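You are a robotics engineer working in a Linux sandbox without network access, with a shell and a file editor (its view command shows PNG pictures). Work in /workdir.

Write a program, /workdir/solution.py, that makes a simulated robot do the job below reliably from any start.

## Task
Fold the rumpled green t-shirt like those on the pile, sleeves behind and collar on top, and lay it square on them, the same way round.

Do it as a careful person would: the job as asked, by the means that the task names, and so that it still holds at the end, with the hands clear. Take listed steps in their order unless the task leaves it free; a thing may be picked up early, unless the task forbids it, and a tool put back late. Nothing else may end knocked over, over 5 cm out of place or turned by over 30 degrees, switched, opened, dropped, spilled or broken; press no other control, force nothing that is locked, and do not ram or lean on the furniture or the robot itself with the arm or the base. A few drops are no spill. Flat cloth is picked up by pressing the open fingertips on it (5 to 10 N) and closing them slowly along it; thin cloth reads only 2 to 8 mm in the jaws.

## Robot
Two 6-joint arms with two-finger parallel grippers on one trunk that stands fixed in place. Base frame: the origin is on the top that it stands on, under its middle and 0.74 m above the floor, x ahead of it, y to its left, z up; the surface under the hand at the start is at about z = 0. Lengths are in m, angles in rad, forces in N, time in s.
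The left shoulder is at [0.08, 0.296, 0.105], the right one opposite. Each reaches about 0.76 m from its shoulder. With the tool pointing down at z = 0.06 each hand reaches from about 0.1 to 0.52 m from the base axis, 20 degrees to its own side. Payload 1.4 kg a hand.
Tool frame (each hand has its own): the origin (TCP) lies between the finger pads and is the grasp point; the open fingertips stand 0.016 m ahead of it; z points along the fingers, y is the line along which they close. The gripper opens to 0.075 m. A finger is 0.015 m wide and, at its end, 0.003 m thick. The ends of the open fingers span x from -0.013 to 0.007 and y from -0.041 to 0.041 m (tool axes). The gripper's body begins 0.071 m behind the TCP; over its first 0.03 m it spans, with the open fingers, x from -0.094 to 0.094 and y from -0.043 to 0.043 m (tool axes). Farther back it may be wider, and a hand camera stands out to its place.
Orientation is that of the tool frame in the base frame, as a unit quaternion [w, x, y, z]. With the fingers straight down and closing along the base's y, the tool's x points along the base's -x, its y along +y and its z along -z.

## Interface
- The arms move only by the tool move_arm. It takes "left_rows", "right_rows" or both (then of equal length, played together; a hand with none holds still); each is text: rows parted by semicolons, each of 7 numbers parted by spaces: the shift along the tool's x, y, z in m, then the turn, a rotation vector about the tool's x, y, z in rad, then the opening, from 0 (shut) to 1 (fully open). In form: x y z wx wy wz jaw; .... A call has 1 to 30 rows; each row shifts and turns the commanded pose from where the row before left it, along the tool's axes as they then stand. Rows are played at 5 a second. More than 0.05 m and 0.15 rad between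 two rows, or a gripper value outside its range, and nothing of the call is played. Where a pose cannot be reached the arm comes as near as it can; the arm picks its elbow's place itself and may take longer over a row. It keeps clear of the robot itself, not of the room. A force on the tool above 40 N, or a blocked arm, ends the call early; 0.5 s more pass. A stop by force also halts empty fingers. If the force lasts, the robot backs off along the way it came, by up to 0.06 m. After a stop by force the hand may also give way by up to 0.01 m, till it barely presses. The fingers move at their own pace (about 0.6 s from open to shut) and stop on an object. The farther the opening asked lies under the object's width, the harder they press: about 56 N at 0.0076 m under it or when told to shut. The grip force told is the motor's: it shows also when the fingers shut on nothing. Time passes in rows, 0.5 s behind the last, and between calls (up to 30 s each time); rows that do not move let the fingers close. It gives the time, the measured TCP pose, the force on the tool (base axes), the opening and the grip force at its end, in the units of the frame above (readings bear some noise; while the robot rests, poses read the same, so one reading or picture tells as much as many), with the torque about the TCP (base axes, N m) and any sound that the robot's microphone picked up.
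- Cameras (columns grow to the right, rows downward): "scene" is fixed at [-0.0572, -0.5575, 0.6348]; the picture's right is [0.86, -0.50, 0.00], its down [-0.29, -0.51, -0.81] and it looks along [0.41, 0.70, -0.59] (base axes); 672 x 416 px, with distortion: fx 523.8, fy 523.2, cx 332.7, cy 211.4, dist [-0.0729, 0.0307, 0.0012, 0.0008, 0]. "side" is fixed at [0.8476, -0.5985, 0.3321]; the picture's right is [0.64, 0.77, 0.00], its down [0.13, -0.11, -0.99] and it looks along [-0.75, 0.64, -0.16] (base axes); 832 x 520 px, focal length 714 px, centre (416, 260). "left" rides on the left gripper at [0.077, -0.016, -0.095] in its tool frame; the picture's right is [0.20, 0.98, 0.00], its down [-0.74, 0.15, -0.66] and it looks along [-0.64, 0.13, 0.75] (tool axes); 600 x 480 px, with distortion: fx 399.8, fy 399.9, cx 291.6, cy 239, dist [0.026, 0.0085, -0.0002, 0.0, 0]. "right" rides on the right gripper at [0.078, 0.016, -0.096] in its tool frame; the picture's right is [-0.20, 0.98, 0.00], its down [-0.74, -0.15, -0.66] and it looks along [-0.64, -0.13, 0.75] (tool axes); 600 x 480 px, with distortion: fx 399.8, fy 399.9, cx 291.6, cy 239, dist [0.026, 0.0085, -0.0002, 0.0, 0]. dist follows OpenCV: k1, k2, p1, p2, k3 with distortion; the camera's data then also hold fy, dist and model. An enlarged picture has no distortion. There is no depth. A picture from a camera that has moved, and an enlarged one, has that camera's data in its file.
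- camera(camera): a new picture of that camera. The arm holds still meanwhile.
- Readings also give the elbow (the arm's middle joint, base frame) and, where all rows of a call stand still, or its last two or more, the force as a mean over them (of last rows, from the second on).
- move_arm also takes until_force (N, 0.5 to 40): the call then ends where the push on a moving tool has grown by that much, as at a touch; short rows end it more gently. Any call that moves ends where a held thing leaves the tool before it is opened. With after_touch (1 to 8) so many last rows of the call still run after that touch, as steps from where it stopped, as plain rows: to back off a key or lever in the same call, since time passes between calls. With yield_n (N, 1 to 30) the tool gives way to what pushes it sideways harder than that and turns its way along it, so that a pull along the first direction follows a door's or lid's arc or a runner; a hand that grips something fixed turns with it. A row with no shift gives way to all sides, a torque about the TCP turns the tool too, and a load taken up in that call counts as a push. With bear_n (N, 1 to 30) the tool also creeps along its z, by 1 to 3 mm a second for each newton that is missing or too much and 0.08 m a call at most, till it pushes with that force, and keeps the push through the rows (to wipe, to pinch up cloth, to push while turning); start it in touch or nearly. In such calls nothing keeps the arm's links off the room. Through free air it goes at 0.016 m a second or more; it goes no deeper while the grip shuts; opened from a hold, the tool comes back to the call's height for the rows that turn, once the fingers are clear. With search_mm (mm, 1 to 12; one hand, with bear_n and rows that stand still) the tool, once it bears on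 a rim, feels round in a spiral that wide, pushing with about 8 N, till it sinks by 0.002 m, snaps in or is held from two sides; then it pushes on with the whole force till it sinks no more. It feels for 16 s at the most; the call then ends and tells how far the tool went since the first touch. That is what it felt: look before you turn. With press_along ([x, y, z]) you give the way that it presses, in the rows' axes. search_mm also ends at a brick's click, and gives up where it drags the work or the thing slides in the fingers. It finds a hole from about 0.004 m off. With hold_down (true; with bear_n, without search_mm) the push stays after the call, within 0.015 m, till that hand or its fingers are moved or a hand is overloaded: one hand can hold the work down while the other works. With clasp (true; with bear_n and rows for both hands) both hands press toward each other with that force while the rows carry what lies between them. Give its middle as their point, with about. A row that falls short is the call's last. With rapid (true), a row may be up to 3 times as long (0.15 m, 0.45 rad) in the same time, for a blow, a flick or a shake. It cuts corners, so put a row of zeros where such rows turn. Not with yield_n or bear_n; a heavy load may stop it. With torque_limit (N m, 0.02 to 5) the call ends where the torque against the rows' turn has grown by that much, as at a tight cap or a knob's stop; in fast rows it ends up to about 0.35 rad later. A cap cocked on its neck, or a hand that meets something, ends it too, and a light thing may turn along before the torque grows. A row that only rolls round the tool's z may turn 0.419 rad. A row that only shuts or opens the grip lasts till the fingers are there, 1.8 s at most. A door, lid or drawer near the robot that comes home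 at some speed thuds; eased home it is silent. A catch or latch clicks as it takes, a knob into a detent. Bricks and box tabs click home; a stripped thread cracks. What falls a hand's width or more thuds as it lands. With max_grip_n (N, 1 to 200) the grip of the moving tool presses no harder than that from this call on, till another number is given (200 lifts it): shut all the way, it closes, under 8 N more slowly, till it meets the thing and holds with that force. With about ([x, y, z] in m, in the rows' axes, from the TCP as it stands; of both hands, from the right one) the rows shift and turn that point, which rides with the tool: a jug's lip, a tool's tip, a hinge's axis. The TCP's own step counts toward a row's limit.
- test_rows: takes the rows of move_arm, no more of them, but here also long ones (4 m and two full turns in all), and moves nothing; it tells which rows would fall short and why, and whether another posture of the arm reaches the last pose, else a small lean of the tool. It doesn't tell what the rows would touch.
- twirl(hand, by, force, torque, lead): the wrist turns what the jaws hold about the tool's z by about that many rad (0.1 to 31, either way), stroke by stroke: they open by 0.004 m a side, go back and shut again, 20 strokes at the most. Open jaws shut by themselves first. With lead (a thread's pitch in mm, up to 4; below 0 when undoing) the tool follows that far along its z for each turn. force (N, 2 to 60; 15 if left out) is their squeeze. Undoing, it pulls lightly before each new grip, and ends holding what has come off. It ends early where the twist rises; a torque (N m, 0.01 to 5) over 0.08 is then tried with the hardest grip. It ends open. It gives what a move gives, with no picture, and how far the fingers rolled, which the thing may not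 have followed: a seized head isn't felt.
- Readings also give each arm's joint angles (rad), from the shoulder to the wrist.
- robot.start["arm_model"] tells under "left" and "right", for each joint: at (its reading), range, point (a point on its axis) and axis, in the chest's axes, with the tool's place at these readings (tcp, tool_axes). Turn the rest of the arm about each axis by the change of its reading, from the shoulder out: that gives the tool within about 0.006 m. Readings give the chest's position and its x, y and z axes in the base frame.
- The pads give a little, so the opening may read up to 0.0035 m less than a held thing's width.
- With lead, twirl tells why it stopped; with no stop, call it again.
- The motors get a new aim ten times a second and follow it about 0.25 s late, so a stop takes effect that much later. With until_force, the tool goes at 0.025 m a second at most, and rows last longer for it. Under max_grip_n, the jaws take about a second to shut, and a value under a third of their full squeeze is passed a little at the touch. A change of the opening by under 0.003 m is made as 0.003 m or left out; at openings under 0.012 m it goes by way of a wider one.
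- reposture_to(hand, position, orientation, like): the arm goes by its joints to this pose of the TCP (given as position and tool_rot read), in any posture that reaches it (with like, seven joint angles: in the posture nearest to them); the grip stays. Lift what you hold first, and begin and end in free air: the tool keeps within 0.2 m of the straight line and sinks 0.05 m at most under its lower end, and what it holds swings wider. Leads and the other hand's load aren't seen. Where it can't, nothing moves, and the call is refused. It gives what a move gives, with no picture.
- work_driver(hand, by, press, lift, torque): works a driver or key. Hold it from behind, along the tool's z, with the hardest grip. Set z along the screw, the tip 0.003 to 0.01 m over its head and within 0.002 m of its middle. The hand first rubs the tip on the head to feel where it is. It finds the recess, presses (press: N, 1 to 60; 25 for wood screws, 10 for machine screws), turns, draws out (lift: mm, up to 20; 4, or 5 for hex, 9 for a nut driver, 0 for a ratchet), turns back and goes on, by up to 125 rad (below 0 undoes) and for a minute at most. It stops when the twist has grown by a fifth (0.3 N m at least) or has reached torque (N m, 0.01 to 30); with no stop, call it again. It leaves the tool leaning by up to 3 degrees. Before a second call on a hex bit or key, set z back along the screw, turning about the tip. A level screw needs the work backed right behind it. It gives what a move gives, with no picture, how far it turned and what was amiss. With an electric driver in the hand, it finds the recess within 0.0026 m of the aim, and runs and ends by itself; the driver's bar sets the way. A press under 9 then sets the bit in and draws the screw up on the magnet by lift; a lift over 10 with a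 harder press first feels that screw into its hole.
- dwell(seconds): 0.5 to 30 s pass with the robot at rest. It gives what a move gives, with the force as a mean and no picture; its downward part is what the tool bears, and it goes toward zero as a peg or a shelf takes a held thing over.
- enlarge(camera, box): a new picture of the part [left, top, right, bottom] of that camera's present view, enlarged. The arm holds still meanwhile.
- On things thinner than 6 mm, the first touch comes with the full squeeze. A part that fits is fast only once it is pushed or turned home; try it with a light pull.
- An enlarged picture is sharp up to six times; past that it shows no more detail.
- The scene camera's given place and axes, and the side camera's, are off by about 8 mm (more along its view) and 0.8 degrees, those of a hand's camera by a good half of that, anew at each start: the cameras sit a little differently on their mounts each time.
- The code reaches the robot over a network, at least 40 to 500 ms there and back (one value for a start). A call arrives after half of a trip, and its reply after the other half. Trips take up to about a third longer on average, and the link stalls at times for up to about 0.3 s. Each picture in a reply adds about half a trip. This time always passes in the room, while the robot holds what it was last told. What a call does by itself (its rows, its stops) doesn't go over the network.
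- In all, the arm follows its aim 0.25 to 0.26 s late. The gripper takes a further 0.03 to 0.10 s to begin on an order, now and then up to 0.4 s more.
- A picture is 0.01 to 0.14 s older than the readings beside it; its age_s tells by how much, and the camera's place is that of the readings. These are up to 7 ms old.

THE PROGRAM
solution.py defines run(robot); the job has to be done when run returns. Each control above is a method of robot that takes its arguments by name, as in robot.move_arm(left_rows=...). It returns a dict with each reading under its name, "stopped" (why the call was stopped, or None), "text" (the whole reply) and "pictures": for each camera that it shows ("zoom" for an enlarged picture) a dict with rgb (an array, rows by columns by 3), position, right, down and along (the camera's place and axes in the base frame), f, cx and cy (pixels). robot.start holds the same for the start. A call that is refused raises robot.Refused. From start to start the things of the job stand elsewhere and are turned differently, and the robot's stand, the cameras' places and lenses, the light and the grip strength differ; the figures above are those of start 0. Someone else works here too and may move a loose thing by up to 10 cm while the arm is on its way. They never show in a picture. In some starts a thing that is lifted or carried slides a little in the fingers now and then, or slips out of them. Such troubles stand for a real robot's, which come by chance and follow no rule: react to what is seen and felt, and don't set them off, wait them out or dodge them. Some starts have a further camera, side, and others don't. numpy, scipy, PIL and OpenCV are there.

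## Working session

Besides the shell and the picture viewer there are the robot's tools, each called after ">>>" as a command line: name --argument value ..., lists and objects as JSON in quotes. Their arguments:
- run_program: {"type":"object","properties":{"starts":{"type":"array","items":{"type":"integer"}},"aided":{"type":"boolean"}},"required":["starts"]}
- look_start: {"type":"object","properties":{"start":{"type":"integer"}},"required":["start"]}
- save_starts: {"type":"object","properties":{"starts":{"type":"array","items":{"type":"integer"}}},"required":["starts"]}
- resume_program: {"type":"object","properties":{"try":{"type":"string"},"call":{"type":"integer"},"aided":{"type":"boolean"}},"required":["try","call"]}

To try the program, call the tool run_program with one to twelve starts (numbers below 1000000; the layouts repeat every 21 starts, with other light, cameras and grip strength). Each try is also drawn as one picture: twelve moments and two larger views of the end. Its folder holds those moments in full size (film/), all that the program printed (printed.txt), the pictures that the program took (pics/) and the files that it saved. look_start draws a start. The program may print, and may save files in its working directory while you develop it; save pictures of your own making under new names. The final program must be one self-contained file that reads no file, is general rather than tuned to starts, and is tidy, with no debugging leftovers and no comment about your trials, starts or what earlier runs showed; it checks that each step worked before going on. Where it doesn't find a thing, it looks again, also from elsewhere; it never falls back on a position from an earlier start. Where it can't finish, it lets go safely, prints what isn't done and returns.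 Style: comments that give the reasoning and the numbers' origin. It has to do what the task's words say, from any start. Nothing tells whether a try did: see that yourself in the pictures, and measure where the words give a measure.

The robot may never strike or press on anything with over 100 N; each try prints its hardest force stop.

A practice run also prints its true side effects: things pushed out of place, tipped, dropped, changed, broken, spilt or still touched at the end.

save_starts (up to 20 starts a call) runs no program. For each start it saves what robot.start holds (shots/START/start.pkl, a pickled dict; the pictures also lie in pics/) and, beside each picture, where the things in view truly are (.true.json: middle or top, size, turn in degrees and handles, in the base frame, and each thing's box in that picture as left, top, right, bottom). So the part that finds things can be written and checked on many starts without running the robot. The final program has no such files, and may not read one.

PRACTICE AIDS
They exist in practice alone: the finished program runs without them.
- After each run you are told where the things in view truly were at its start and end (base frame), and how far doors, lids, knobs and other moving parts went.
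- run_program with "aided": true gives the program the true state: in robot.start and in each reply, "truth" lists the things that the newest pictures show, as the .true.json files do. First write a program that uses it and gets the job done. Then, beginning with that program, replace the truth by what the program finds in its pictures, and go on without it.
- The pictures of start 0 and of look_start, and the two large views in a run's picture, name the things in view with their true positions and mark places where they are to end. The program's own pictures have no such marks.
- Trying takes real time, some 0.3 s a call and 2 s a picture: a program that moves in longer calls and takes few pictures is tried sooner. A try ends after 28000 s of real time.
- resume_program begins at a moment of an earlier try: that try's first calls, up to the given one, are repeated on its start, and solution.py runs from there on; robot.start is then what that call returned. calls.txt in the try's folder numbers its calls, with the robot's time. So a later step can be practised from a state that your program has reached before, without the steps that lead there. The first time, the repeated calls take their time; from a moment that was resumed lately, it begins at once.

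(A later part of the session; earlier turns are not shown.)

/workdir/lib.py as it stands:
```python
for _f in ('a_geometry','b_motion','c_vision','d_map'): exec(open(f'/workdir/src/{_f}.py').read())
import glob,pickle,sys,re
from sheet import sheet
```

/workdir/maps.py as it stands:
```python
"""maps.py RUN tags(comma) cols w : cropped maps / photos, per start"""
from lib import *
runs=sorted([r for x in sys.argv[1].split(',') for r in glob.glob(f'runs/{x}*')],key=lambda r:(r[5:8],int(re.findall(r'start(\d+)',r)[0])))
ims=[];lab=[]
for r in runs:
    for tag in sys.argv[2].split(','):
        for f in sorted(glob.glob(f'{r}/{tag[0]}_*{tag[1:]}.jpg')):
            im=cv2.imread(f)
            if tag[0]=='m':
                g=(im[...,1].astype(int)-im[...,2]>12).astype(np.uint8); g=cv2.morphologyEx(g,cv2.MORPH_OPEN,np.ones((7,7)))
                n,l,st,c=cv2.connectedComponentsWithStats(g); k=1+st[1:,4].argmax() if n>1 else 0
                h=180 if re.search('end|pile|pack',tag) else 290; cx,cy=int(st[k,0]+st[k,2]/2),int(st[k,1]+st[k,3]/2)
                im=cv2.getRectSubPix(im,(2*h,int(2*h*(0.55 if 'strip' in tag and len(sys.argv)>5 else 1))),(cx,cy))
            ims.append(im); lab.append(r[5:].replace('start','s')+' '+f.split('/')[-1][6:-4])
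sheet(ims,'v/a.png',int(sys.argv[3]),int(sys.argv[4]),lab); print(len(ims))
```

>>> run_program --starts '[0,1,5,6,7,8,12,13,10,16]' --aided true

```text
start 0: the program ran to its end; ended at 219 s after 113 calls; force stops 0; side effects: promo tee is still touched; picture: runs/026_start0/film.png
truly, at the start (base frame, m): green t-shirt middle [0.252, 0.024, 0.009], its own corners (two of the hem, then the upper outer ends) [[0.054, 0.009, 0.002], [0.245, -0.136, 0.002], [0.403, -0.12, 0.002], [0.18, 0.248, 0.003]], the middle of its top edge [0.404, 0.105, 0.002], 64% lying open; folded green t-shirt middle [0.506, -0.296, 0.031], turned -44.0 degrees; folded green t-shirt middle [0.519, -0.294, 0.01], turned -46.0 degrees
truly, at the end (base frame, m): green t-shirt middle [0.312, 0.058, 0.01], its own corners (two of the hem, then the upper outer ends) [[0.419, -0.148, 0.002], [0.278, -0.165, 0.008], [0.342, 0.153, 0.031], [0.382, 0.118, 0.008]], the middle of its top edge [0.259, 0.228, 0.001], 52% lying open
{'mode': 'b', 'short': {'left': 0.03, 'right': 0.022}, 'w': 0.05, 'inset': 0.012, 'force': 8, 'gather': False}
{'left': 0.0035, 'right': 0.0019} 4] open 0.96 top 0.022
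state 55
half [ 0.321 -0.17   0.   ] 94 0.0192 0.409 -0.17 [np.float64(-0.112), np.float64(-0.117), np.float64(-0.125)]
{'left': 0.0035, 'right': 0.0035} 3] open 0.59 top 0.037
state 77
back 0.41 93 [200 190 170 168 169 206 199 167]
{'left': 0.0046, 'right': 0.0022} 2] open 0.52 top 0.052
state 108
TROUBLE Trouble('stopped in row 1 (left hand): the arm was blocked (forearm on the other arm); the commanded pose is now the measured one')

start 1: the program ran to its end; ended at 293 s after 163 calls; force stops 0; side effects: none; picture: runs/026_start1/film.png
truly, at the start (base frame, m): green t-shirt middle [0.238, 0.058, 0.009], its own corners (two of the hem, then the upper outer ends) [[0.043, 0.021, 0.002], [0.248, -0.102, 0.002], [0.404, -0.069, 0.002], [0.142, 0.273, 0.003]], the middle of its top edge [0.38, 0.155, 0.002], 63% lying open; folded green t-shirt middle [0.506, -0.296, 0.031], turned -44.0 degrees; folded green t-shirt middle [0.519, -0.294, 0.01], turned -46.0 degrees
truly, at the end (base frame, m): green t-shirt middle [0.495, -0.304, 0.057], its own corners (two of the hem, then the upper outer ends) [[0.457, -0.237, 0.043], [0.436, -0.232, 0.04], [0.503, -0.271, 0.042], [0.462, -0.201, 0.061]], the middle of its top edge [0.579, -0.3, 0.076], 29% lying open; folded green t-shirt middle [0.506, -0.296, 0.031], turned -44.0 degrees; folded green t-shirt middle [0.519, -0.294, 0.01], turned -46.0 degrees
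{'mode': 'a', 'short': {'left': 0.03, 'right': 0.022}, 'w': 0.05, 'inset': 0.012, 'force': 16, 'gather': False}
{'left': 0.0034, 'right': 0.0029} 2] open 0.94 top 0.032
state 58
half [ 0.315 -0.172  0.   ] 94 0.0164 0.406 -0.175 [np.float64(-0.119), np.float64(-0.127), np.float64(-0.126)]
{'left': 0.003, 'right': 0.0034} 7] open 0.58 top 0.038
state 80
back 0.397 88 [147 200 211 217 217 218 240 236]
{'left': 0.0029, 'right': 0.001} 6] open 0.57 top 0.037
state 107
packet 0.162 -88 [228 219 227 244] [ 0.313 -0.021  0.   ]
{'left': 0.0038, 'right': 0.0042} 6] open 0.25 top 0.064
state 133
residual [0. 0. 0.] run 0.126
{'left': 0.008, 'right': 0.0078}
c [[469, -182, 60], [342, -320, 2], [537, -401, 49], [636, -343, 61]] own [[457, -237, 43], [436, -232, 40], [503, -271, 42], [462, -201, 61]] neck [579, -300, 76] open 0.29 top 0.107

start 5: the program ran to its end; ended at 324 s after 163 calls; force stops 0; side effects: none; picture: runs/026_start5/film.png
truly, at the start (base frame, m): green t-shirt middle [0.228, -0.015, 0.009], its own corners (two of the hem, then the upper outer ends) [[0.035, -0.062, 0.002], [0.247, -0.174, 0.002], [0.401, -0.133, 0.002], [0.121, 0.195, 0.003]], the middle of its top edge [0.365, 0.09, 0.002], 64% lying open; folded green t-shirt middle [0.506, -0.296, 0.031], turned -44.0 degrees; folded green t-shirt middle [0.519, -0.294, 0.01], turned -46.0 degrees
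truly, at the end (base frame, m): green t-shirt middle [0.455, -0.289, 0.054], its own corners (two of the hem, then the upper outer ends) [[0.27, -0.246, 0.002], [0.367, -0.244, 0.008], [0.5, -0.238, 0.046], [0.468, -0.299, 0.045]], the middle of its top edge [0.526, -0.281, 0.086], 24% lying open; folded green t-shirt middle [0.506, -0.296, 0.031], turned -44.0 degrees; folded green t-shirt middle [0.519, -0.294, 0.01], turned -46.0 degrees
{'mode': 'b', 'short': {'left': 0.03, 'right': 0.022}, 'w': 0.05, 'inset': 0.012, 'force': 8, 'gather': True}
{'left': 0.0035, 'right': 0.0038} 2] open 0.94 top 0.036
state 57
half [ 0.297 -0.175  0.   ] 91 0.0089 0.419 -0.218 [np.float64(-0.141), np.float64(-0.14), np.float64(-0.142)]
{'left': 0.0032, 'right': 0.0035}  2] open 0.7 top 0.028
state 81
back 0.417 91 [161 151 143 145 147 149 150 147]
{'left': 0.0035, 'right': 0.0029}  2] open 0.44 top 0.04
state 106
packet 0.182 -83 [160 167 173 148] [ 0.284 -0.045  0.   ]
{'left': 0.0029, 'right': 0.0038} 4] open 0.21 top 0.063
state 132
residual [0. 0. 0.] run 0.124
{'left': 0.0077, 'right': 0.0045}
c [[271, -241, 12], [324, -321, 43], [591, -298, 50], [594, -243, 78]] own [[270, -246, 2], [367, -244, 8], [500, -238, 46], [468, -299, 45]] neck [526, -281, 86] open 0.24 top 0.11

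start 6: the program ran to its end; ended at 294 s after 139 calls; force stops 0; side effects: promo tee is still touched; picture: runs/026_start6/film.png
truly, at the start (base frame, m): green t-shirt middle [0.289, 0.022, 0.009], its own corners (two of the hem, then the upper outer ends) [[0.09, 0.015, 0.002], [0.275, -0.137, 0.002], [0.434, -0.128, 0.002], [0.226, 0.249, 0.003]], the middle of its top edge [0.444, 0.097, 0.002], 64% lying open; folded green t-shirt middle [0.506, -0.296, 0.031], turned -44.0 degrees; folded green t-shirt middle [0.519, -0.294, 0.01], turned -46.0 degrees
truly, at the end (base frame, m): green t-shirt middle [0.33, -0.105, 0.017], its own corners (two of the hem, then the upper outer ends) [[0.365, -0.218, 0.002], [0.237, -0.163, 0.025], [0.358, -0.183, 0.027], [0.343, -0.175, 0.007]], the middle of its top edge [0.392, -0.083, 0.041], 24% lying open; folded green t-shirt middle [0.506, -0.296, 0.031], turned -44.0 degrees; folded green t-shirt middle [0.519, -0.294, 0.01], turned -46.0 degrees
{'mode': 'a', 'short': {'left': 0.03, 'right': 0.022}, 'w': 0.05, 'inset': 0.012, 'force': 16, 'gather': True}
{'left': 0.0029, 'right': 0.0029} 2] open 0.87 top 0.033
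state 56
half [ 0.297 -0.175  0.   ] 91 0.0142 0.414 -0.208 [np.float64(-0.125), np.float64(-0.137), np.float64(-0.147)]
{'left': 0.0029, 'right': 0.0037} 2] open 0.64 top 0.029
state 78
back 0.412 93 [192 188 189 190 191 185 190 178]
{'left': 0.0022, 'right': 0.0} 2] open 0.51 top 0.054
state 98
packet 0.193 -106 [192 194 204 212] [ 0.342 -0.007  0.   ]
{'left': 0.0045, 'right': 0.0001} 36] open 0.27 top 0.06
state 130
TROUBLE Trouble('stopped in row 16 (left hand): the held thing left the tool; the commanded pose is now the measured one')

start 7: the program ran to its end; ended at 336 s after 163 calls; force stops 0; side effects: none; picture: runs/026_start7/film.png
truly, at the start (base frame, m): green t-shirt middle [0.238, 0.024, 0.009], its own corners (two of the hem, then the upper outer ends) [[0.043, 0.065, 0.002], [0.187, -0.127, 0.002], [0.343, -0.156, 0.002], [0.231, 0.26, 0.003]], the middle of its top edge [0.407, 0.06, 0.002], 64% lying open; folded green t-shirt middle [0.506, -0.296, 0.031], turned -44.0 degrees; folded green t-shirt middle [0.519, -0.294, 0.01], turned -46.0 degrees
truly, at the end (base frame, m): green t-shirt middle [0.501, -0.297, 0.057], its own corners (two of the hem, then the upper outer ends) [[0.456, -0.228, 0.043], [0.406, -0.276, 0.04], [0.538, -0.327, 0.088], [0.497, -0.447, 0.005]], the middle of its top edge [0.632, -0.297, 0.052], 32% lying open; folded green t-shirt middle [0.506, -0.296, 0.031], turned -44.0 degrees; folded green t-shirt middle [0.519, -0.294, 0.01], turned -46.0 degrees
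{'mode': 'b', 'short': {'left': 0.03, 'right': 0.022}, 'w': 0.06, 'inset': 0.012, 'force': 8, 'gather': False}
{'left': 0.0024, 'right': 0.0024} 9] open 0.91 top 0.026
state 59
half [ 0.289 -0.164  0.   ] 91 0.0117 0.41 -0.21 [np.float64(-0.181), np.float64(-0.184), np.float64(-0.158)]
{'left': 0.0035, 'right': 0.0018} 2] open 0.69 top 0.034
state 82
back 0.408 95 [210 202 185 170 166 164 162 154]
{'left': 0.0028, 'right': 0.0018} 2] open 0.49 top 0.052
state 108
packet 0.258 -88 [158 202 217 237] [0.272 0.041 0.   ]
{'left': 0.0, 'right': 0.0038} 0] open 0.35 top 0.065
state 134
residual [0. 0. 0.] run 0.201
{'left': 0.0035, 'right': 0.0059}
c [[456, -173, 61], [362, -301, 46], [497, -456, 14], [657, -230, 60]] own [[456, -228, 43], [406, -276, 40], [538, -327, 88], [497, -447, 5]] neck [632, -297, 52] open 0.32 top 0.098

start 8: the program ran to its end; ended at 294 s after 166 calls; force stops 0; side effects: none; picture: runs/026_start8/film.png
truly, at the start (base frame, m): green t-shirt middle [0.244, -0.036, 0.009], its own corners (two of the hem, then the upper outer ends) [[0.055, -0.098, 0.002], [0.275, -0.193, 0.002], [0.425, -0.14, 0.002], [0.119, 0.164, 0.003]], the middle of its top edge [0.371, 0.08, 0.002], 64% lying open; folded green t-shirt middle [0.506, -0.296, 0.031], turned -44.0 degrees; folded green t-shirt middle [0.519, -0.294, 0.01], turned -46.0 degrees
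truly, at the end (base frame, m): green t-shirt middle [0.502, -0.285, 0.057], its own corners (two of the hem, then the upper outer ends) [[0.485, -0.25, 0.047], [0.606, -0.316, 0.043], [0.467, -0.204, 0.041], [0.41, -0.176, 0.001]], the middle of its top edge [0.501, -0.265, 0.068], 25% lying open; folded green t-shirt middle [0.506, -0.296, 0.031], turned -44.0 degrees; folded green t-shirt middle [0.519, -0.294, 0.01], turned -46.0 degrees
{'mode': 'a', 'short': {'left': 0.03, 'right': 0.022}, 'w': 0.06, 'inset': 0.012, 'force': 16, 'gather': False}
{'left': 0.0041, 'right': 0.0024} 2] open 0.95 top 0.025
state 56
half [ 0.307 -0.176  0.   ] 91 0.0141 0.417 -0.165 [np.float64(-0.134), np.float64(-0.131), np.float64(-0.129)]
{'left': 0.0031, 'right': 0.0036}  2] open 0.6 top 0.034
state 78
back 0.413 92 [189 187 189 189 187 189 188 170]
{'left': 0.0019, 'right': 0.0017} 2] open 0.52 top 0.057
state 105
packet 0.165 -92 [200 221 232 189] [ 0.31  -0.031  0.   ]
{'left': 0.0036, 'right': 0.0041} 9] open 0.24 top 0.064
state 136
residual [0. 0. 0.] run 0.115
{'left': 0.0082, 'right': 0.0077}
c [[395, -164, 30], [398, -301, 43], [555, -426, 44], [619, -318, 41]] own [[485, -250, 47], [606, -316, 43], [467, -204, 41], [410, -176, 1]] neck [501, -265, 68] open 0.25 top 0.104

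start 12: the program ran to its end; ended at 363 s after 169 calls; force stops 0; side effects: none; picture: runs/026_start12/film.png
truly, at the start (base frame, m): green t-shirt middle [0.219, -0.058, 0.009], its own corners (two of the hem, then the upper outer ends) [[0.033, -0.127, 0.002], [0.256, -0.214, 0.002], [0.404, -0.155, 0.002], [0.088, 0.138, 0.003]], the middle of its top edge [0.343, 0.062, 0.002], 64% lying open; folded green t-shirt middle [0.506, -0.296, 0.031], turned -44.0 degrees; folded green t-shirt middle [0.519, -0.294, 0.01], turned -46.0 degrees
truly, at the end (base frame, m): green t-shirt middle [0.457, -0.329, 0.051], its own corners (two of the hem, then the upper outer ends) [[0.386, -0.207, 0.002], [0.406, -0.366, 0.004], [0.51, -0.433, 0.04], [0.42, -0.231, 0.009]], the middle of its top edge [0.493, -0.309, 0.062], 30% lying open; folded green t-shirt middle [0.506, -0.296, 0.031], turned -44.0 degrees; folded green t-shirt middle [0.519, -0.294, 0.01], turned -46.0 degrees
{'mode': 'b', 'short': {'left': 0.03, 'right': 0.022}, 'w': 0.04, 'inset': 0.012, 'force': 25, 'gather': False}
{'left': 0.0034, 'right': 0.0026} 2] open 0.95 top 0.024
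state 57
half [ 0.31  -0.174  0.   ] 92 0.0081 0.421 -0.178 [np.float64(-0.142), np.float64(-0.141), np.float64(-0.143)]
{'left': 0.0029, 'right': 0.0034} 2] open 0.65 top 0.044
state 79
back 0.414 92 [190 182 172 172 173 171 174 160]
{'left': 0.0021, 'right': 0.0026} 2] open 0.49 top 0.064
state 111
packet 0.185 -77 [189 230 233 225] [ 0.292 -0.034  0.   ]
{'left': 0.0026, 'right': 0.0038} 8] open 0.27 top 0.072
state 138
residual [0. 0. 0.] run 0.136
{'left': 0.0035, 'right': 0.0035}
c [[366, -198, 2], [368, -420, 1], [572, -409, 34], [494, -211, 51]] own [[386, -207, 2], [406, -366, 4], [510, -433, 40], [420, -231, 9]] neck [493, -309, 62] open 0.3 top 0.095

start 13: the program ran to its end; ended at 271 s after 142 calls; force stops 0; side effects: promo tee is still touched; picture: runs/026_start13/film.png
truly, at the start (base frame, m): green t-shirt middle [0.229, -0.064, 0.009], its own corners (two of the hem, then the upper outer ends) [[0.033, -0.099, 0.002], [0.238, -0.224, 0.002], [0.394, -0.193, 0.002], [0.135, 0.151, 0.003]], the middle of its top edge [0.372, 0.032, 0.002], 64% lying open; folded green t-shirt middle [0.506, -0.296, 0.031], turned -44.0 degrees; folded green t-shirt middle [0.519, -0.294, 0.01], turned -46.0 degrees
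truly, at the end (base frame, m): green t-shirt middle [0.316, -0.131, 0.017], its own corners (two of the hem, then the upper outer ends) [[0.382, -0.203, 0.002], [0.26, -0.185, 0.006], [0.385, -0.163, 0.04], [0.393, -0.13, 0.025]], the middle of its top edge [0.287, -0.134, 0.04], 22% lying open; folded green t-shirt middle [0.506, -0.296, 0.031], turned -44.0 degrees; folded green t-shirt middle [0.519, -0.294, 0.01], turned -46.0 degrees
{'mode': 'a', 'short': {'left': 0.03, 'right': 0.022}, 'w': 0.06, 'inset': 0.012, 'force': 8, 'gather': True}
{'left': 0.0036, 'right': 0.0022} 2] open 0.94 top 0.026
state 59
half [ 0.3   -0.173  0.   ] 92 0.0147 0.411 -0.158 [np.float64(-0.137), np.float64(-0.138), np.float64(-0.13)]
{'left': 0.0032, 'right': 0.0029} 1] open 0.58 top 0.041
state 81
back 0.408 92 [196 206 207 211 204 224 233 197]
{'left': 0.0014, 'right': 0.0018} 2] open 0.55 top 0.047
state 101
packet 0.161 -87 [219 227 250 223] [ 0.315 -0.018  0.   ]
{'left': 0.0036, 'right': 0.0036} 8] open 0.26 top 0.069
state 132
TROUBLE Trouble('stopped in row 22 (right hand): the held thing left the tool; the commanded pose is now the measured one')

start 10: the program ran to its end; ended at 331 s after 169 calls; force stops 0; side effects: none; picture: runs/026_start10/film.png
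truly, at the start (base frame, m): green t-shirt middle [0.291, 0.029, 0.009], its own corners (two of the hem, then the upper outer ends) [[0.136, 0.155, 0.002], [0.176, -0.082, 0.002], [0.302, -0.179, 0.002], [0.392, 0.242, 0.003]], the middle of its top edge [0.457, -0.016, 0.002], 64% lying open; folded green t-shirt middle [0.298, -0.417, 0.031], turned -89.0 degrees; folded green t-shirt middle [0.309, -0.424, 0.01], turned -91.0 degrees
truly, at the end (base frame, m): green t-shirt middle [0.273, -0.392, 0.052], its own corners (two of the hem, then the upper outer ends) [[0.185, -0.257, 0.005], [0.282, -0.325, 0.038], [0.348, -0.364, 0.054], [0.301, -0.321, 0.053]], the middle of its top edge [0.308, -0.428, 0.058], 28% lying open; folded green t-shirt middle [0.298, -0.417, 0.031], turned -89.0 degrees; folded green t-shirt middle [0.309, -0.424, 0.01], turned -91.0 degrees
{'mode': 'b', 'short': {'left': 0.03, 'right': 0.022}, 'w': 0.05, 'inset': 0.012, 'force': 16, 'gather': False}
{'left': 0.0032, 'right': 0.0022} 3] open 0.94 top 0.026
state 59
half [ 0.3   -0.179  0.   ] 91 0.0115 0.423 -0.2 [np.float64(-0.137), np.float64(-0.141), np.float64(-0.15)]
{'left': 0.0031, 'right': 0.0036} 2] open 0.65 top 0.037
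state 82
back 0.418 90 [172 180 184 183 178 172 185 172]
{'left': 0.0024, 'right': 0.0022} , 2] open 0.5 top 0.05
state 114
packet 0.177 -81 [188 199 205 206] [ 0.292 -0.038  0.   ]
{'left': 0.0036, 'right': 0.0039} 7] open 0.23 top 0.063
state 141
residual [0. 0. 0.] run 0.134
{'left': 0.0075, 'right': 0.0049}
c [[185, -257, 5], [131, -320, 18], [362, -501, 53], [367, -340, 56]] own [[185, -257, 5], [282, -325, 38], [348, -364, 54], [301, -321, 53]] neck [308, -428, 58] open 0.28 top 0.104

start 16: the program ran to its end; ended at 340 s after 163 calls; force stops 0; side effects: none; picture: runs/026_start16/film.png
truly, at the start (base frame, m): green t-shirt middle [0.282, 0.003, 0.009], its own corners (two of the hem, then the upper outer ends) [[0.173, 0.17, 0.002], [0.138, -0.067, 0.002], [0.227, -0.199, 0.002], [0.444, 0.174, 0.003]], the middle of its top edge [0.425, -0.092, 0.002], 64% lying open; folded green t-shirt middle [0.298, -0.417, 0.031], turned -89.0 degrees; folded green t-shirt middle [0.309, -0.424, 0.01], turned -91.0 degrees
truly, at the end (base frame, m): green t-shirt middle [0.288, -0.408, 0.056], its own corners (two of the hem, then the upper outer ends) [[0.308, -0.289, 0.002], [0.315, -0.459, 0.043], [0.32, -0.368, 0.053], [0.263, -0.296, 0.05]], the middle of its top edge [0.31, -0.447, 0.073], 27% lying open; folded green t-shirt middle [0.298, -0.417, 0.031], turned -89.0 degrees; folded green t-shirt middle [0.309, -0.424, 0.01], turned -91.0 degrees
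{'mode': 'a', 'short': {'left': 0.03, 'right': 0.022}, 'w': 0.05, 'inset': 0.012, 'force': 4, 'gather': False}
{'left': 0.0039, 'right': 0.0027} 2] open 0.93 top 0.029
state 59
half [ 0.322 -0.161  0.   ] 94 0.008 0.412 -0.192 [np.float64(-0.163), np.float64(-0.157), np.float64(-0.135)]
{'left': 0.0035, 'right': 0.0023} 2] open 0.63 top 0.033
state 81
back 0.407 94 [208 206 205 201 199 244 224 193]
{'left': 0.0016, 'right': 0.0016} 2] open 0.58 top 0.047
state 105
packet 0.176 -83 [217 230 224 214] [ 0.321 -0.007  0.   ]
{'left': 0.0035, 'right': 0.0039} 0] open 0.25 top 0.061
state 133
residual [ 2. -4.  0.] run 0.134
{'left': 0.0066, 'right': 0.0086}
c [[302, -274, 13], [184, -316, 52], [234, -541, 55], [380, -498, 80]] own [[308, -289, 2], [315, -459, 43], [320, -368, 53], [263, -296, 50]] neck [310, -447, 73] open 0.27 top 0.102
```

```bash
cd /workdir && python maps.py 026 mflat,mhalf,mback,mpack 8 250
```

```text
39
```

View /workdir/v/a.png

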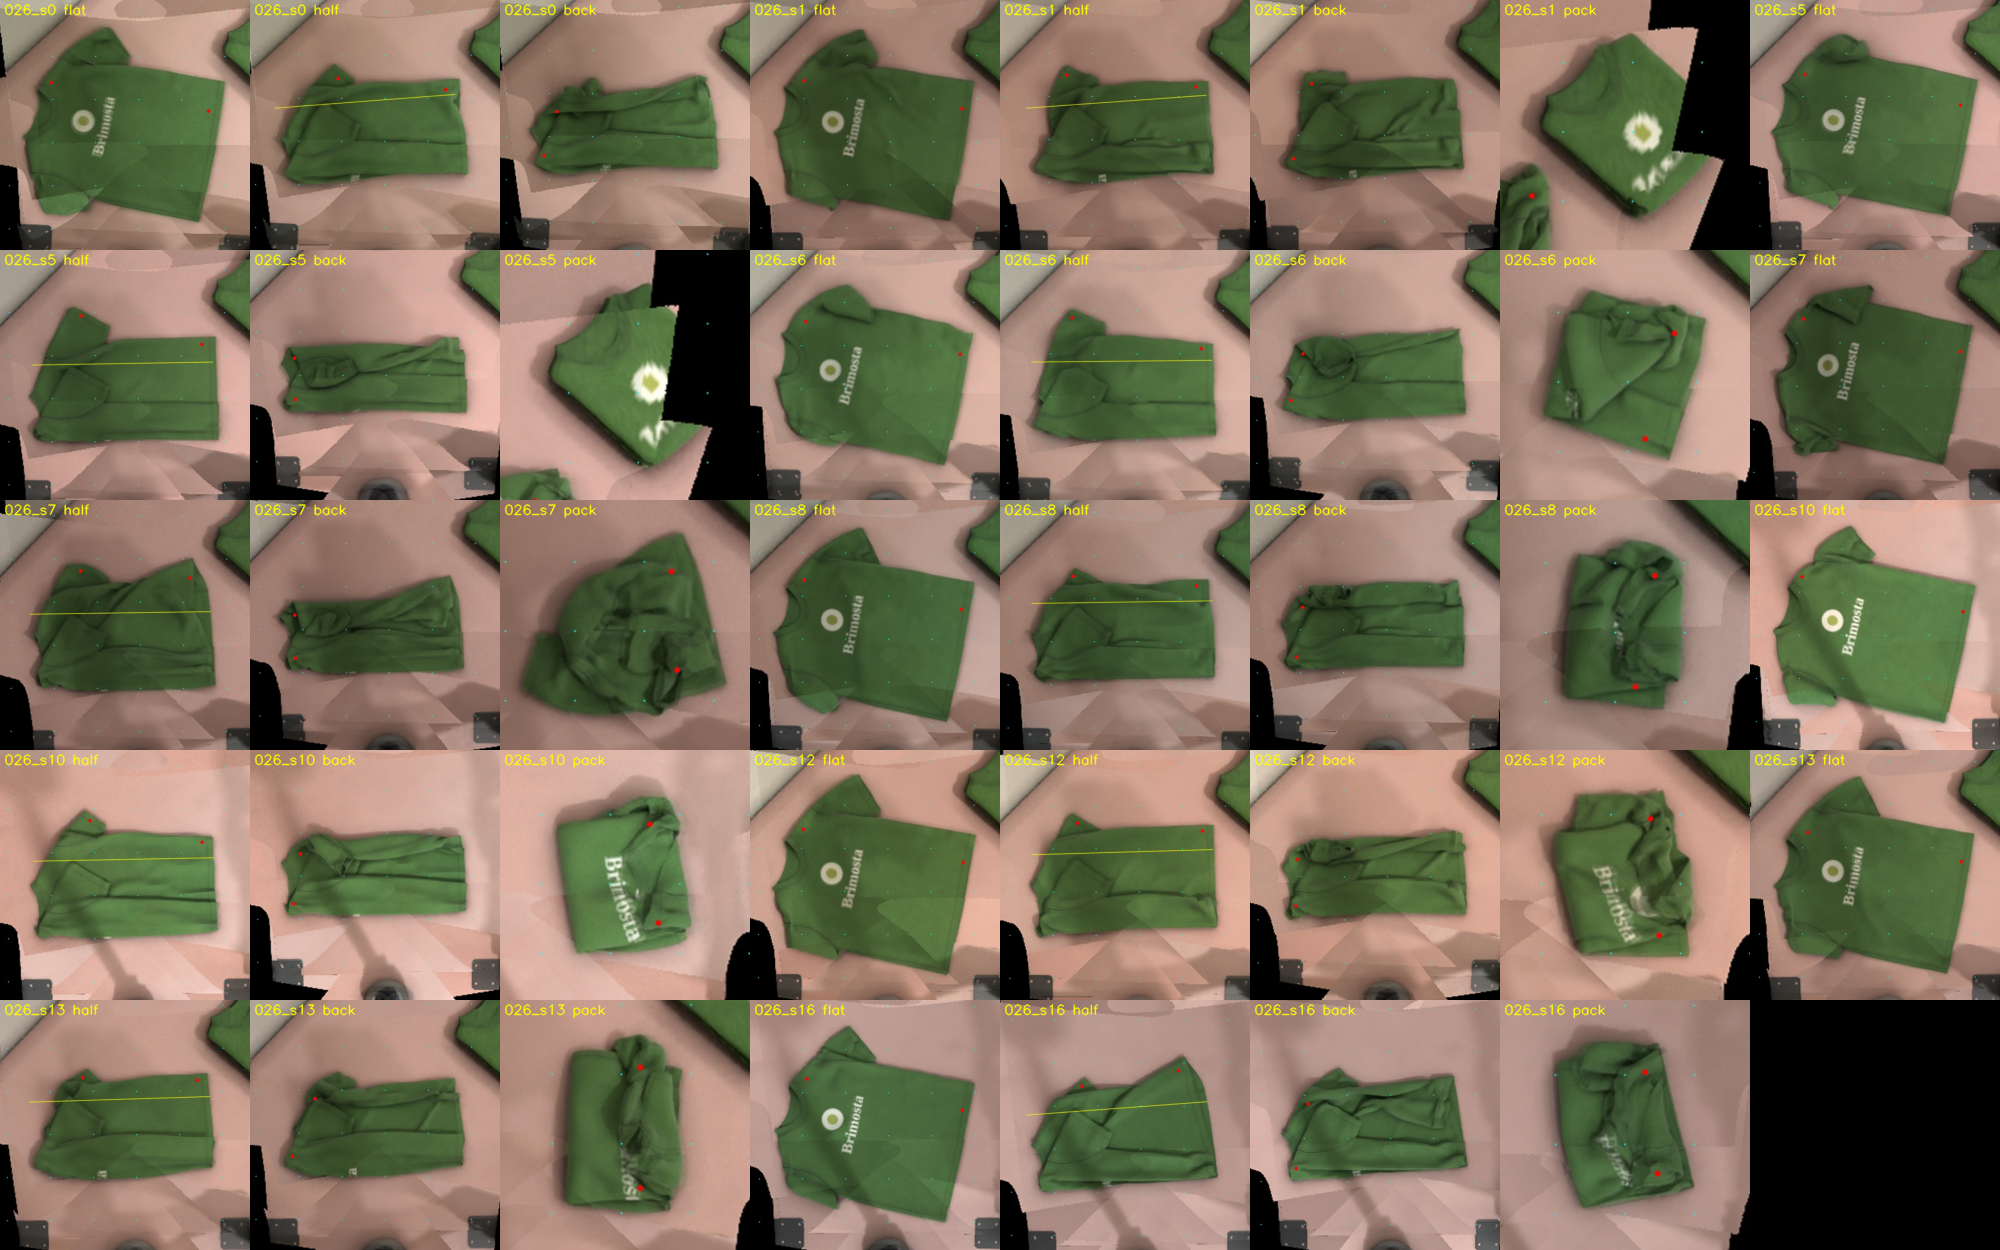

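```bash
cd /workdir && ls runs/026_start10 runs/025_start0 && python maps.py 026_start10,026_start5,026_start12 pflip,phang,pover,mend 6 330; grep -n "" runs/025_start0/log.txt | sed -n 58,80p | cut -c1-200
```

```text
runs/025_start0:
calls.txt
film
film.png
log.txt
m_033_pile.jpg
m_057_flat.jpg
m_080_half.jpg
m_102_back.jpg
m_126_pack.jpg
p_113_scene_flip.jpg
p_114_side_flip.jpg
pics
printed.txt
solution.py
state_102.pkl
state_126.pkl
state_57.pkl
state_80.pkl

runs/026_start10:
calls.txt
film
film.png
log.txt
m_035_pile.jpg
m_059_flat.jpg
m_082_half.jpg
m_114_back.jpg
m_141_pack.jpg
m_167_end.jpg
p_128_scene_flip.jpg
p_129_side_flip.jpg
p_150_left_grip.jpg
p_151_right_grip.jpg
p_154_scene_hang.jpg
p_155_side_hang.jpg
p_157_scene_over.jpg
p_158_side_over.jpg
p_167_rawend.jpg
p_168_scene_end.jpg
p_169_side_end.jpg
pics
printed.txt
solution.py
state_114.pkl
state_141.pkl
state_59.pkl
state_82.pkl
21
58:[69] 15s t=144.0 n=14   | l [544 213 375] F[-1 -1 -1] g2.2/56 | r [ 531 -159  381] F[-1  0  0] g3.0/22
59:[70] 21s t=149.5 n=24   | l [237 228  24] F[ 3 -2  0] g2.2/56 | r [ 226 -146   19] F[2 0 2] g3.0/22
60:[71] 5s t=150.6 n=1   | l [235 228  23] F[2 0 1] g19.2/0 | r [ 226 -146   19] F[1 1 1] g18.9/0
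61:[72] 3s t=152.6 n=6   | l [255 229 127] F[-4  0 -2] g19.2/0 | r [ 243 -158  127] F[-2 -2 -2] g18.9/0
62:[73] 3s t=158.2 n=25   | l [260 302 295] F[ 0  0 -2] g74.8/0 | r [ 167 -129  361] F[ 1 -1  0] g75.1/0
63:[75] 1s t=160.0 n=4   | r [302 -61 394] F[-2 -1 -4] g75.1/0
64:[77] 1s t=163.0 n=10   | l [164 131 361] F[0 2 1] g74.8/0 | r [ 254 -303  297] F[-1 -1  3] g75.1/0
65:[79] 1s t=164.8 n=4   | l [305  61 392] F[-2  0 -5] g74.8/0
66:half [ 0.2948012  -0.16239243  0.        ] 86.74375518168576 0.007877802702305467 0.4301419378030757 -0.238182356107888
67:    half c [[231, 274, 2], [224, -168, 9], [462, -158, 10], [529, 178, 6]] own [[455, -159, 2], [308, -160, 10], [374, 183, 8], [529, 178, 6]] neck [287, 262, 2] open 0.73 top 0.022
68:[81] 2s t=169.4 n=17   | l [503 125 104] F[-6  2 -2] g74.8/0 | r [ 415 -166  105] F[-5 -2 -2] g75.1/0
69:[82] 2s t=170.6 n=3   | l [535 145  29] F[-2 -1  2] g30.0/0 | r [ 438 -149   13] F[-4 -1  0] g30.0/0
70:     >> the left forearm leant on something, up to 12 N
71:[83] 2s t=171.5 n=1   | l [530 150   9] F[1 0 1] g30.0/0 | r [ 438 -143   15] F[-4 -2 -1] g30.0/0
72:     >> the left forearm leant on something, up to 13 N
73:[84] 3s t=172.4 n=1   | l [526 151   8] F[-3  0 -1] g30.0/0 | r [ 437 -143   15] F[-4 -2 -2] g30.0/0
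74:[85] 5s t=173.8 n=4 {'bear_n': 8}  | l [529 150   5] F[ 0 -1  3] g30.2/0
75:     >> the left forearm leant on something, up to 4 N
76:[86] 5s t=175.3 n=4 {'bear_n': 8}  | l [532 148   6] F[0 0 7] g30.2/0
77:[87] 5s t=176.8 n=4 {'bear_n': 8}  | r [ 439 -143    6] F[ 1 -1  2] g30.0/0
78:[88] 5s t=178.2 n=4 {'bear_n': 8}  | r [ 440 -142    1] F[2 1 7] g30.0/0
79:[89] 5s t=179.7 n=4 {'bear_n': 8}  | r [ 440 -142    1] F[4 0 8] g30.0/0
80:   pinch miss {'left': array([2., 0., 6.]), 'right': array([2., 3., 1.])}
```

View /workdir/v/a.png

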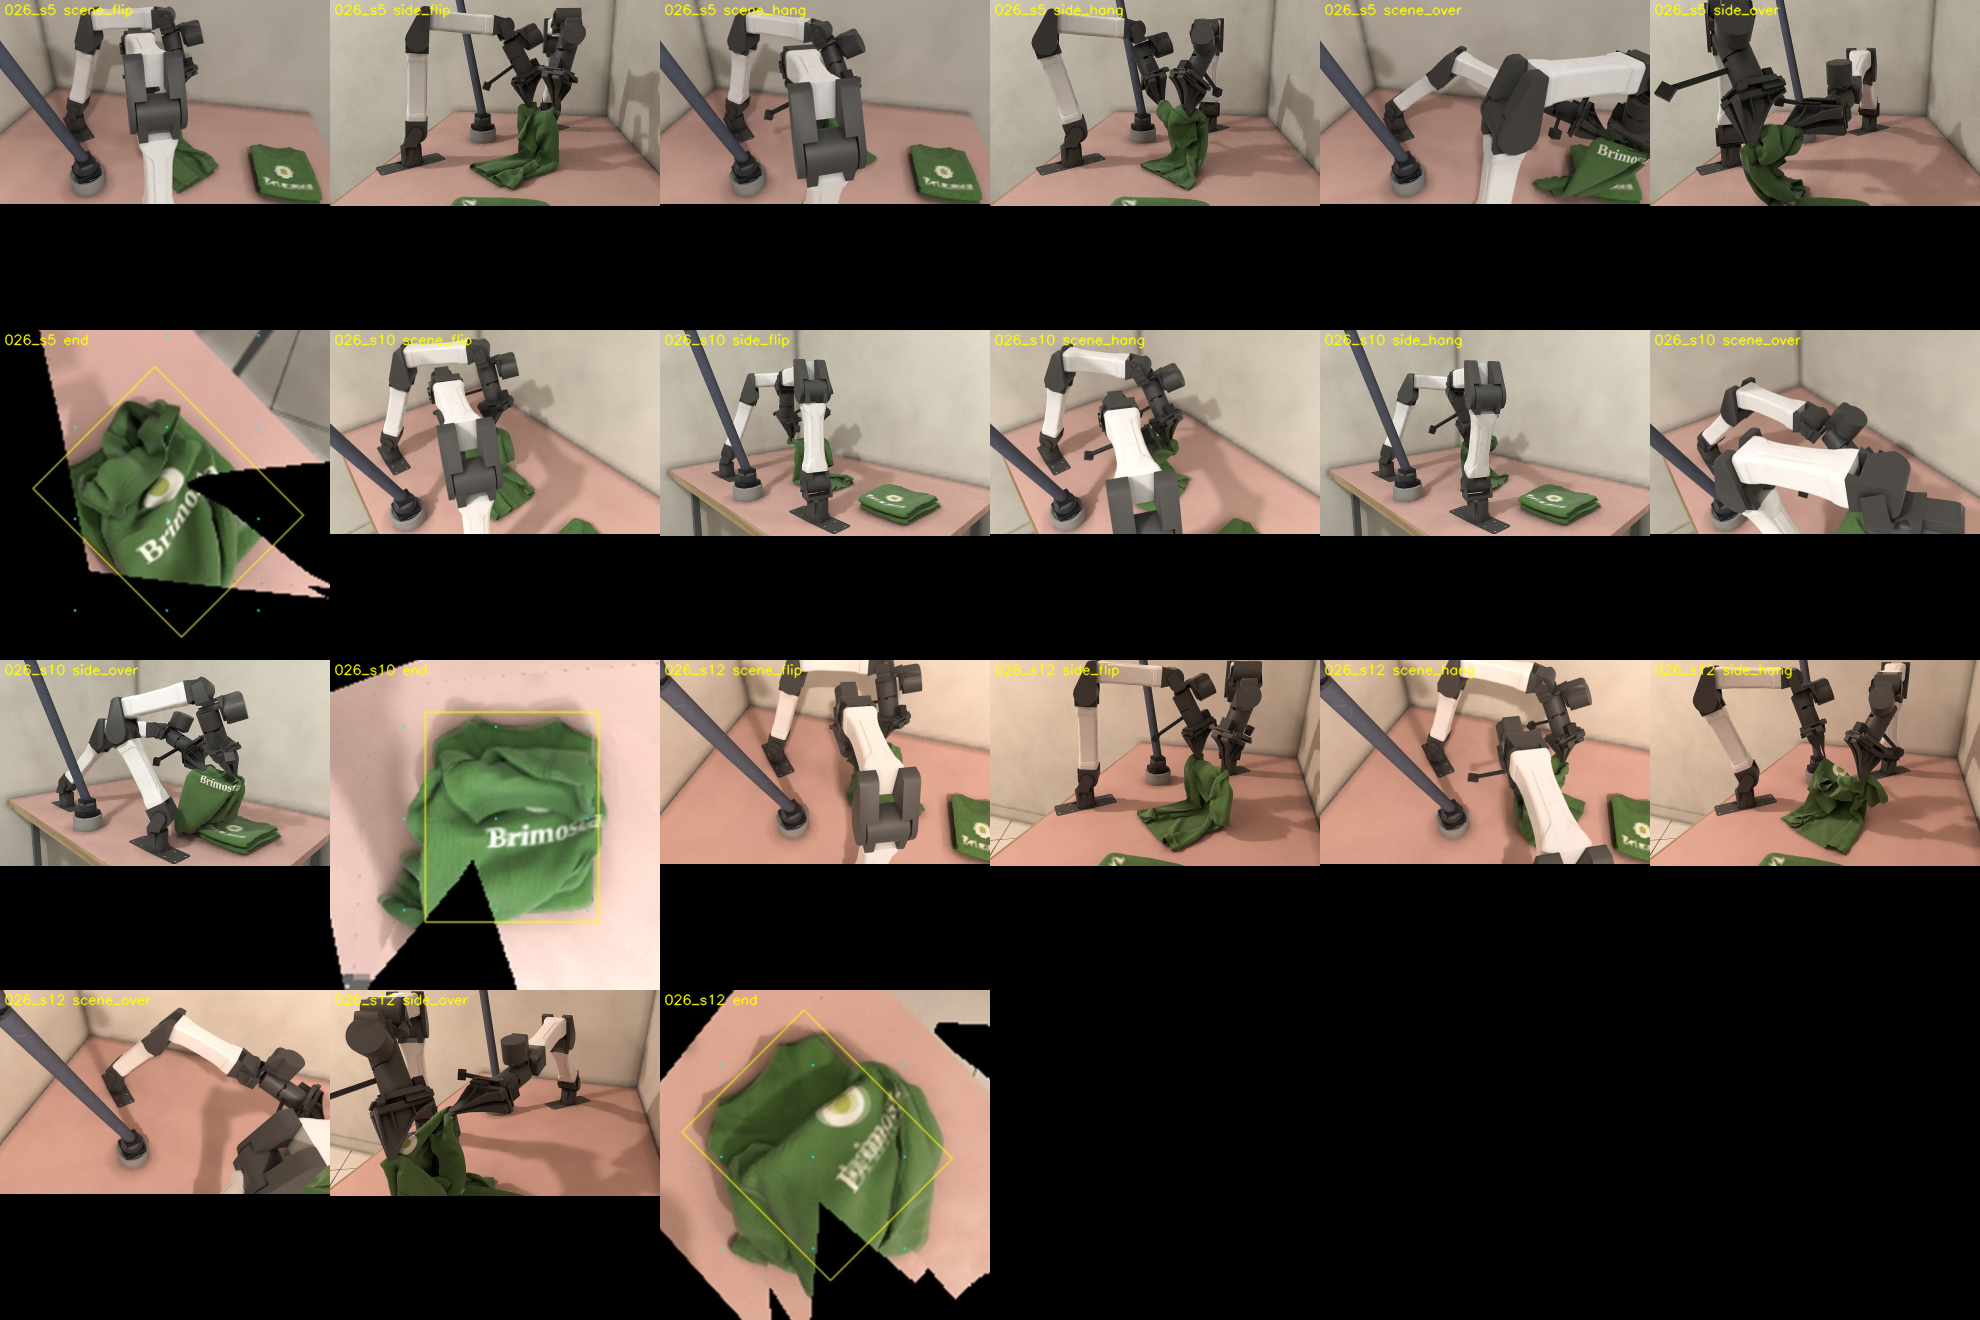

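```bash
cd /workdir
ls runs | tr '\n' ' '; ls runs/015_start9 runs/023_start17; cat src/x19.py; python maps.py 014,015 mstrip 4 450
```

```text
003_start0 004_start19 005_start19 006_start0 006_start10 006_start19 007_start0 007_start1 007_start10 007_start11 007_start2 007_start3 007_start4 007_start5 007_start6 007_start7 007_start8 007_start9 008_start10 008_start19 008_start3 010_start103 010_start124 010_start145 010_start166 010_start187 010_start19 010_start208 010_start229 010_start250 010_start40 010_start61 010_start82 011_start0 011_start14 011_start15 011_start19 011_start2 011_start4 011_start6 011_start9 012_start0 012_start1 012_start11 012_start19 012_start2 012_start3 013_start0 013_start1 013_start19 013_start2 013_start3 013_start4 014_start0 014_start1 014_start10 014_start2 014_start3 014_start4 014_start5 014_start9 015_start0 015_start1 015_start10 015_start17 015_start2 015_start23 015_start3 015_start4 015_start9 016_start9 017_start17 018_start17 019_start9 020_start17 021_start9 022_start17 023_start17 024_start9 025_start0 025_start3 025_start4 025_start9 026_start0 026_start1 026_start10 026_start12 026_start13 026_start16 026_start5 026_start6 026_start7 026_start8 runs/015_start9:
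calls.txt
film
film.png
log.txt
m_035_pile.jpg
m_059_flat.jpg
m_081_strip.jpg
p_092_scene_half.jpg
p_095_scene_over.jpg
p_096_side_over.jpg
p_098_scene_laid.jpg
pics
printed.txt
solution.py
state_81.pkl

runs/023_start17:
calls.txt
film
film.png
log.txt
m_020_pack.jpg
p_010_side_mid.jpg
p_011_left_mid.jpg
p_012_right_mid.jpg
p_016_side_mid.jpg
pics
printed.txt
solution.py
state_20.pkl
def across(S, s, hw, z):
    y = S(s)[1]
    f = lambda *v: np.interp(-y, [-0.03, 0.12, 0.28], v)
    return {'left': (S(s, hw, z), tool(f(-15, 5, 5), f(30, 33, 45), f(-25, -36, -90))), 'right': (S(s, -hw, z), tool(f(25, 15, 11), f(22, 32, 28), f(50, 100, 92)))}
def across_low(S, s, hw, z):
    y = S(s)[1]
    f = lambda *v: np.interp(-y, [-0.03, 0.1], v)
    return {'left': (S(s, hw, z), tool(f(-15, -10), f(30, 30), f(-25, -20))), 'right': (S(s, -hw, z), tool(f(25, 25), f(22, 25), f(50, 105)))}
def tuck(J, S, s, hw, path, w=0.03, pace=0.025, stretch=0.002):
    H = J.hands
    grips = across_low(S, s, hw, 0)
    H.swing_to({'left': (grips['left'][0] + 0.08 * UP + 0.02 * along(S.yaw + 90), grips['left'][1]), 'right': (grips['right'][0] + 0.08 * UP, grips['right'][1])})
    g = J.pinch(grips, w)
    H.move({k: (H.pose(k)[0] + 0.03 * UP, grips[k][1]) for k in HANDS})
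    H.move(*[across(S, s - x, hw + stretch, z) for x, z in path[:2]], pace=pace); snap(H, 'side left right', 'mid')
    H.move(*[across(S, s - x, hw + stretch, z) for x, z in path[2:]], pace=pace)
    H.grip(HANDS, 0.4)
    H.move({k: (H.pose(k)[0] - 0.004 * along(S.yaw) + 0.04 * UP, H.pose(k)[1]) for k in HANDS}, across(S, s - path[-1][0] + 0.05, hw + 0.01, 0.11), pace=0.025)
    snap(H, 'side', 'mid')
    return g
def inspect(J, P, tag='end', z=0.02):
    H = J.hands; H.jaw['right'] = 1.0; vs = []
    out = along(heading(P.origin - H.arms['right'].foot))
    for d in (0.05 * out + 0.05 * np.cross(UP, out), 0.05 * out - 0.05 * np.cross(UP, out)):
        H.swing({'right': overhead(H.arms['right'], P.origin + d), 'left': PARK}); vs.append(H.view('right'))
    if vs[0]:
        cv2.imwrite(f'p_{H.robot.n:03d}_raw{tag}.jpg', vs[0].rgb[..., ::-1])
        draw(H, Map(vs, z), tag, [], [[P(a * .1145, b * .0945) for a, b in ((1, 1), (1, -1), (-1, -1), (-1, 1), (1, 1))]])
def run(robot):
    J, kw, v = resume_state(robot); H = J.hands
    try:
        S = kw['S']; L = 0.228; e = L - v['w'] / 2
        g = tuck(J, S, -L, kw['width'] / 2 - v['inset'], [(-0.01, 0.15), (-0.02, e + 0.01), (0.09, 0.13), (e - 0.015, 0.025)], w=v['w'])
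        m = Map(J.look(right=()), 0.015); c = m.contour(m.pieces()[0]); Q = S.local(np.c_[c.real, c.imag, 0 * c.real]); draw(H, m, 'pack')
        s1 = Q[:, 0].max(); t = Q[np.abs(Q[:, 0] - (s1 - 0.05)) < 0.005, 1]
        kw = dict(P=Frame(S(s1, (t.min() + t.max()) / 2), S.yaw), width=np.ptp(t), pile=kw['pile']); say(g, kw['width'], H.robot.tl); save_state(J, **kw)
    except Trouble as e: say('TROUBLE', e)
13
```

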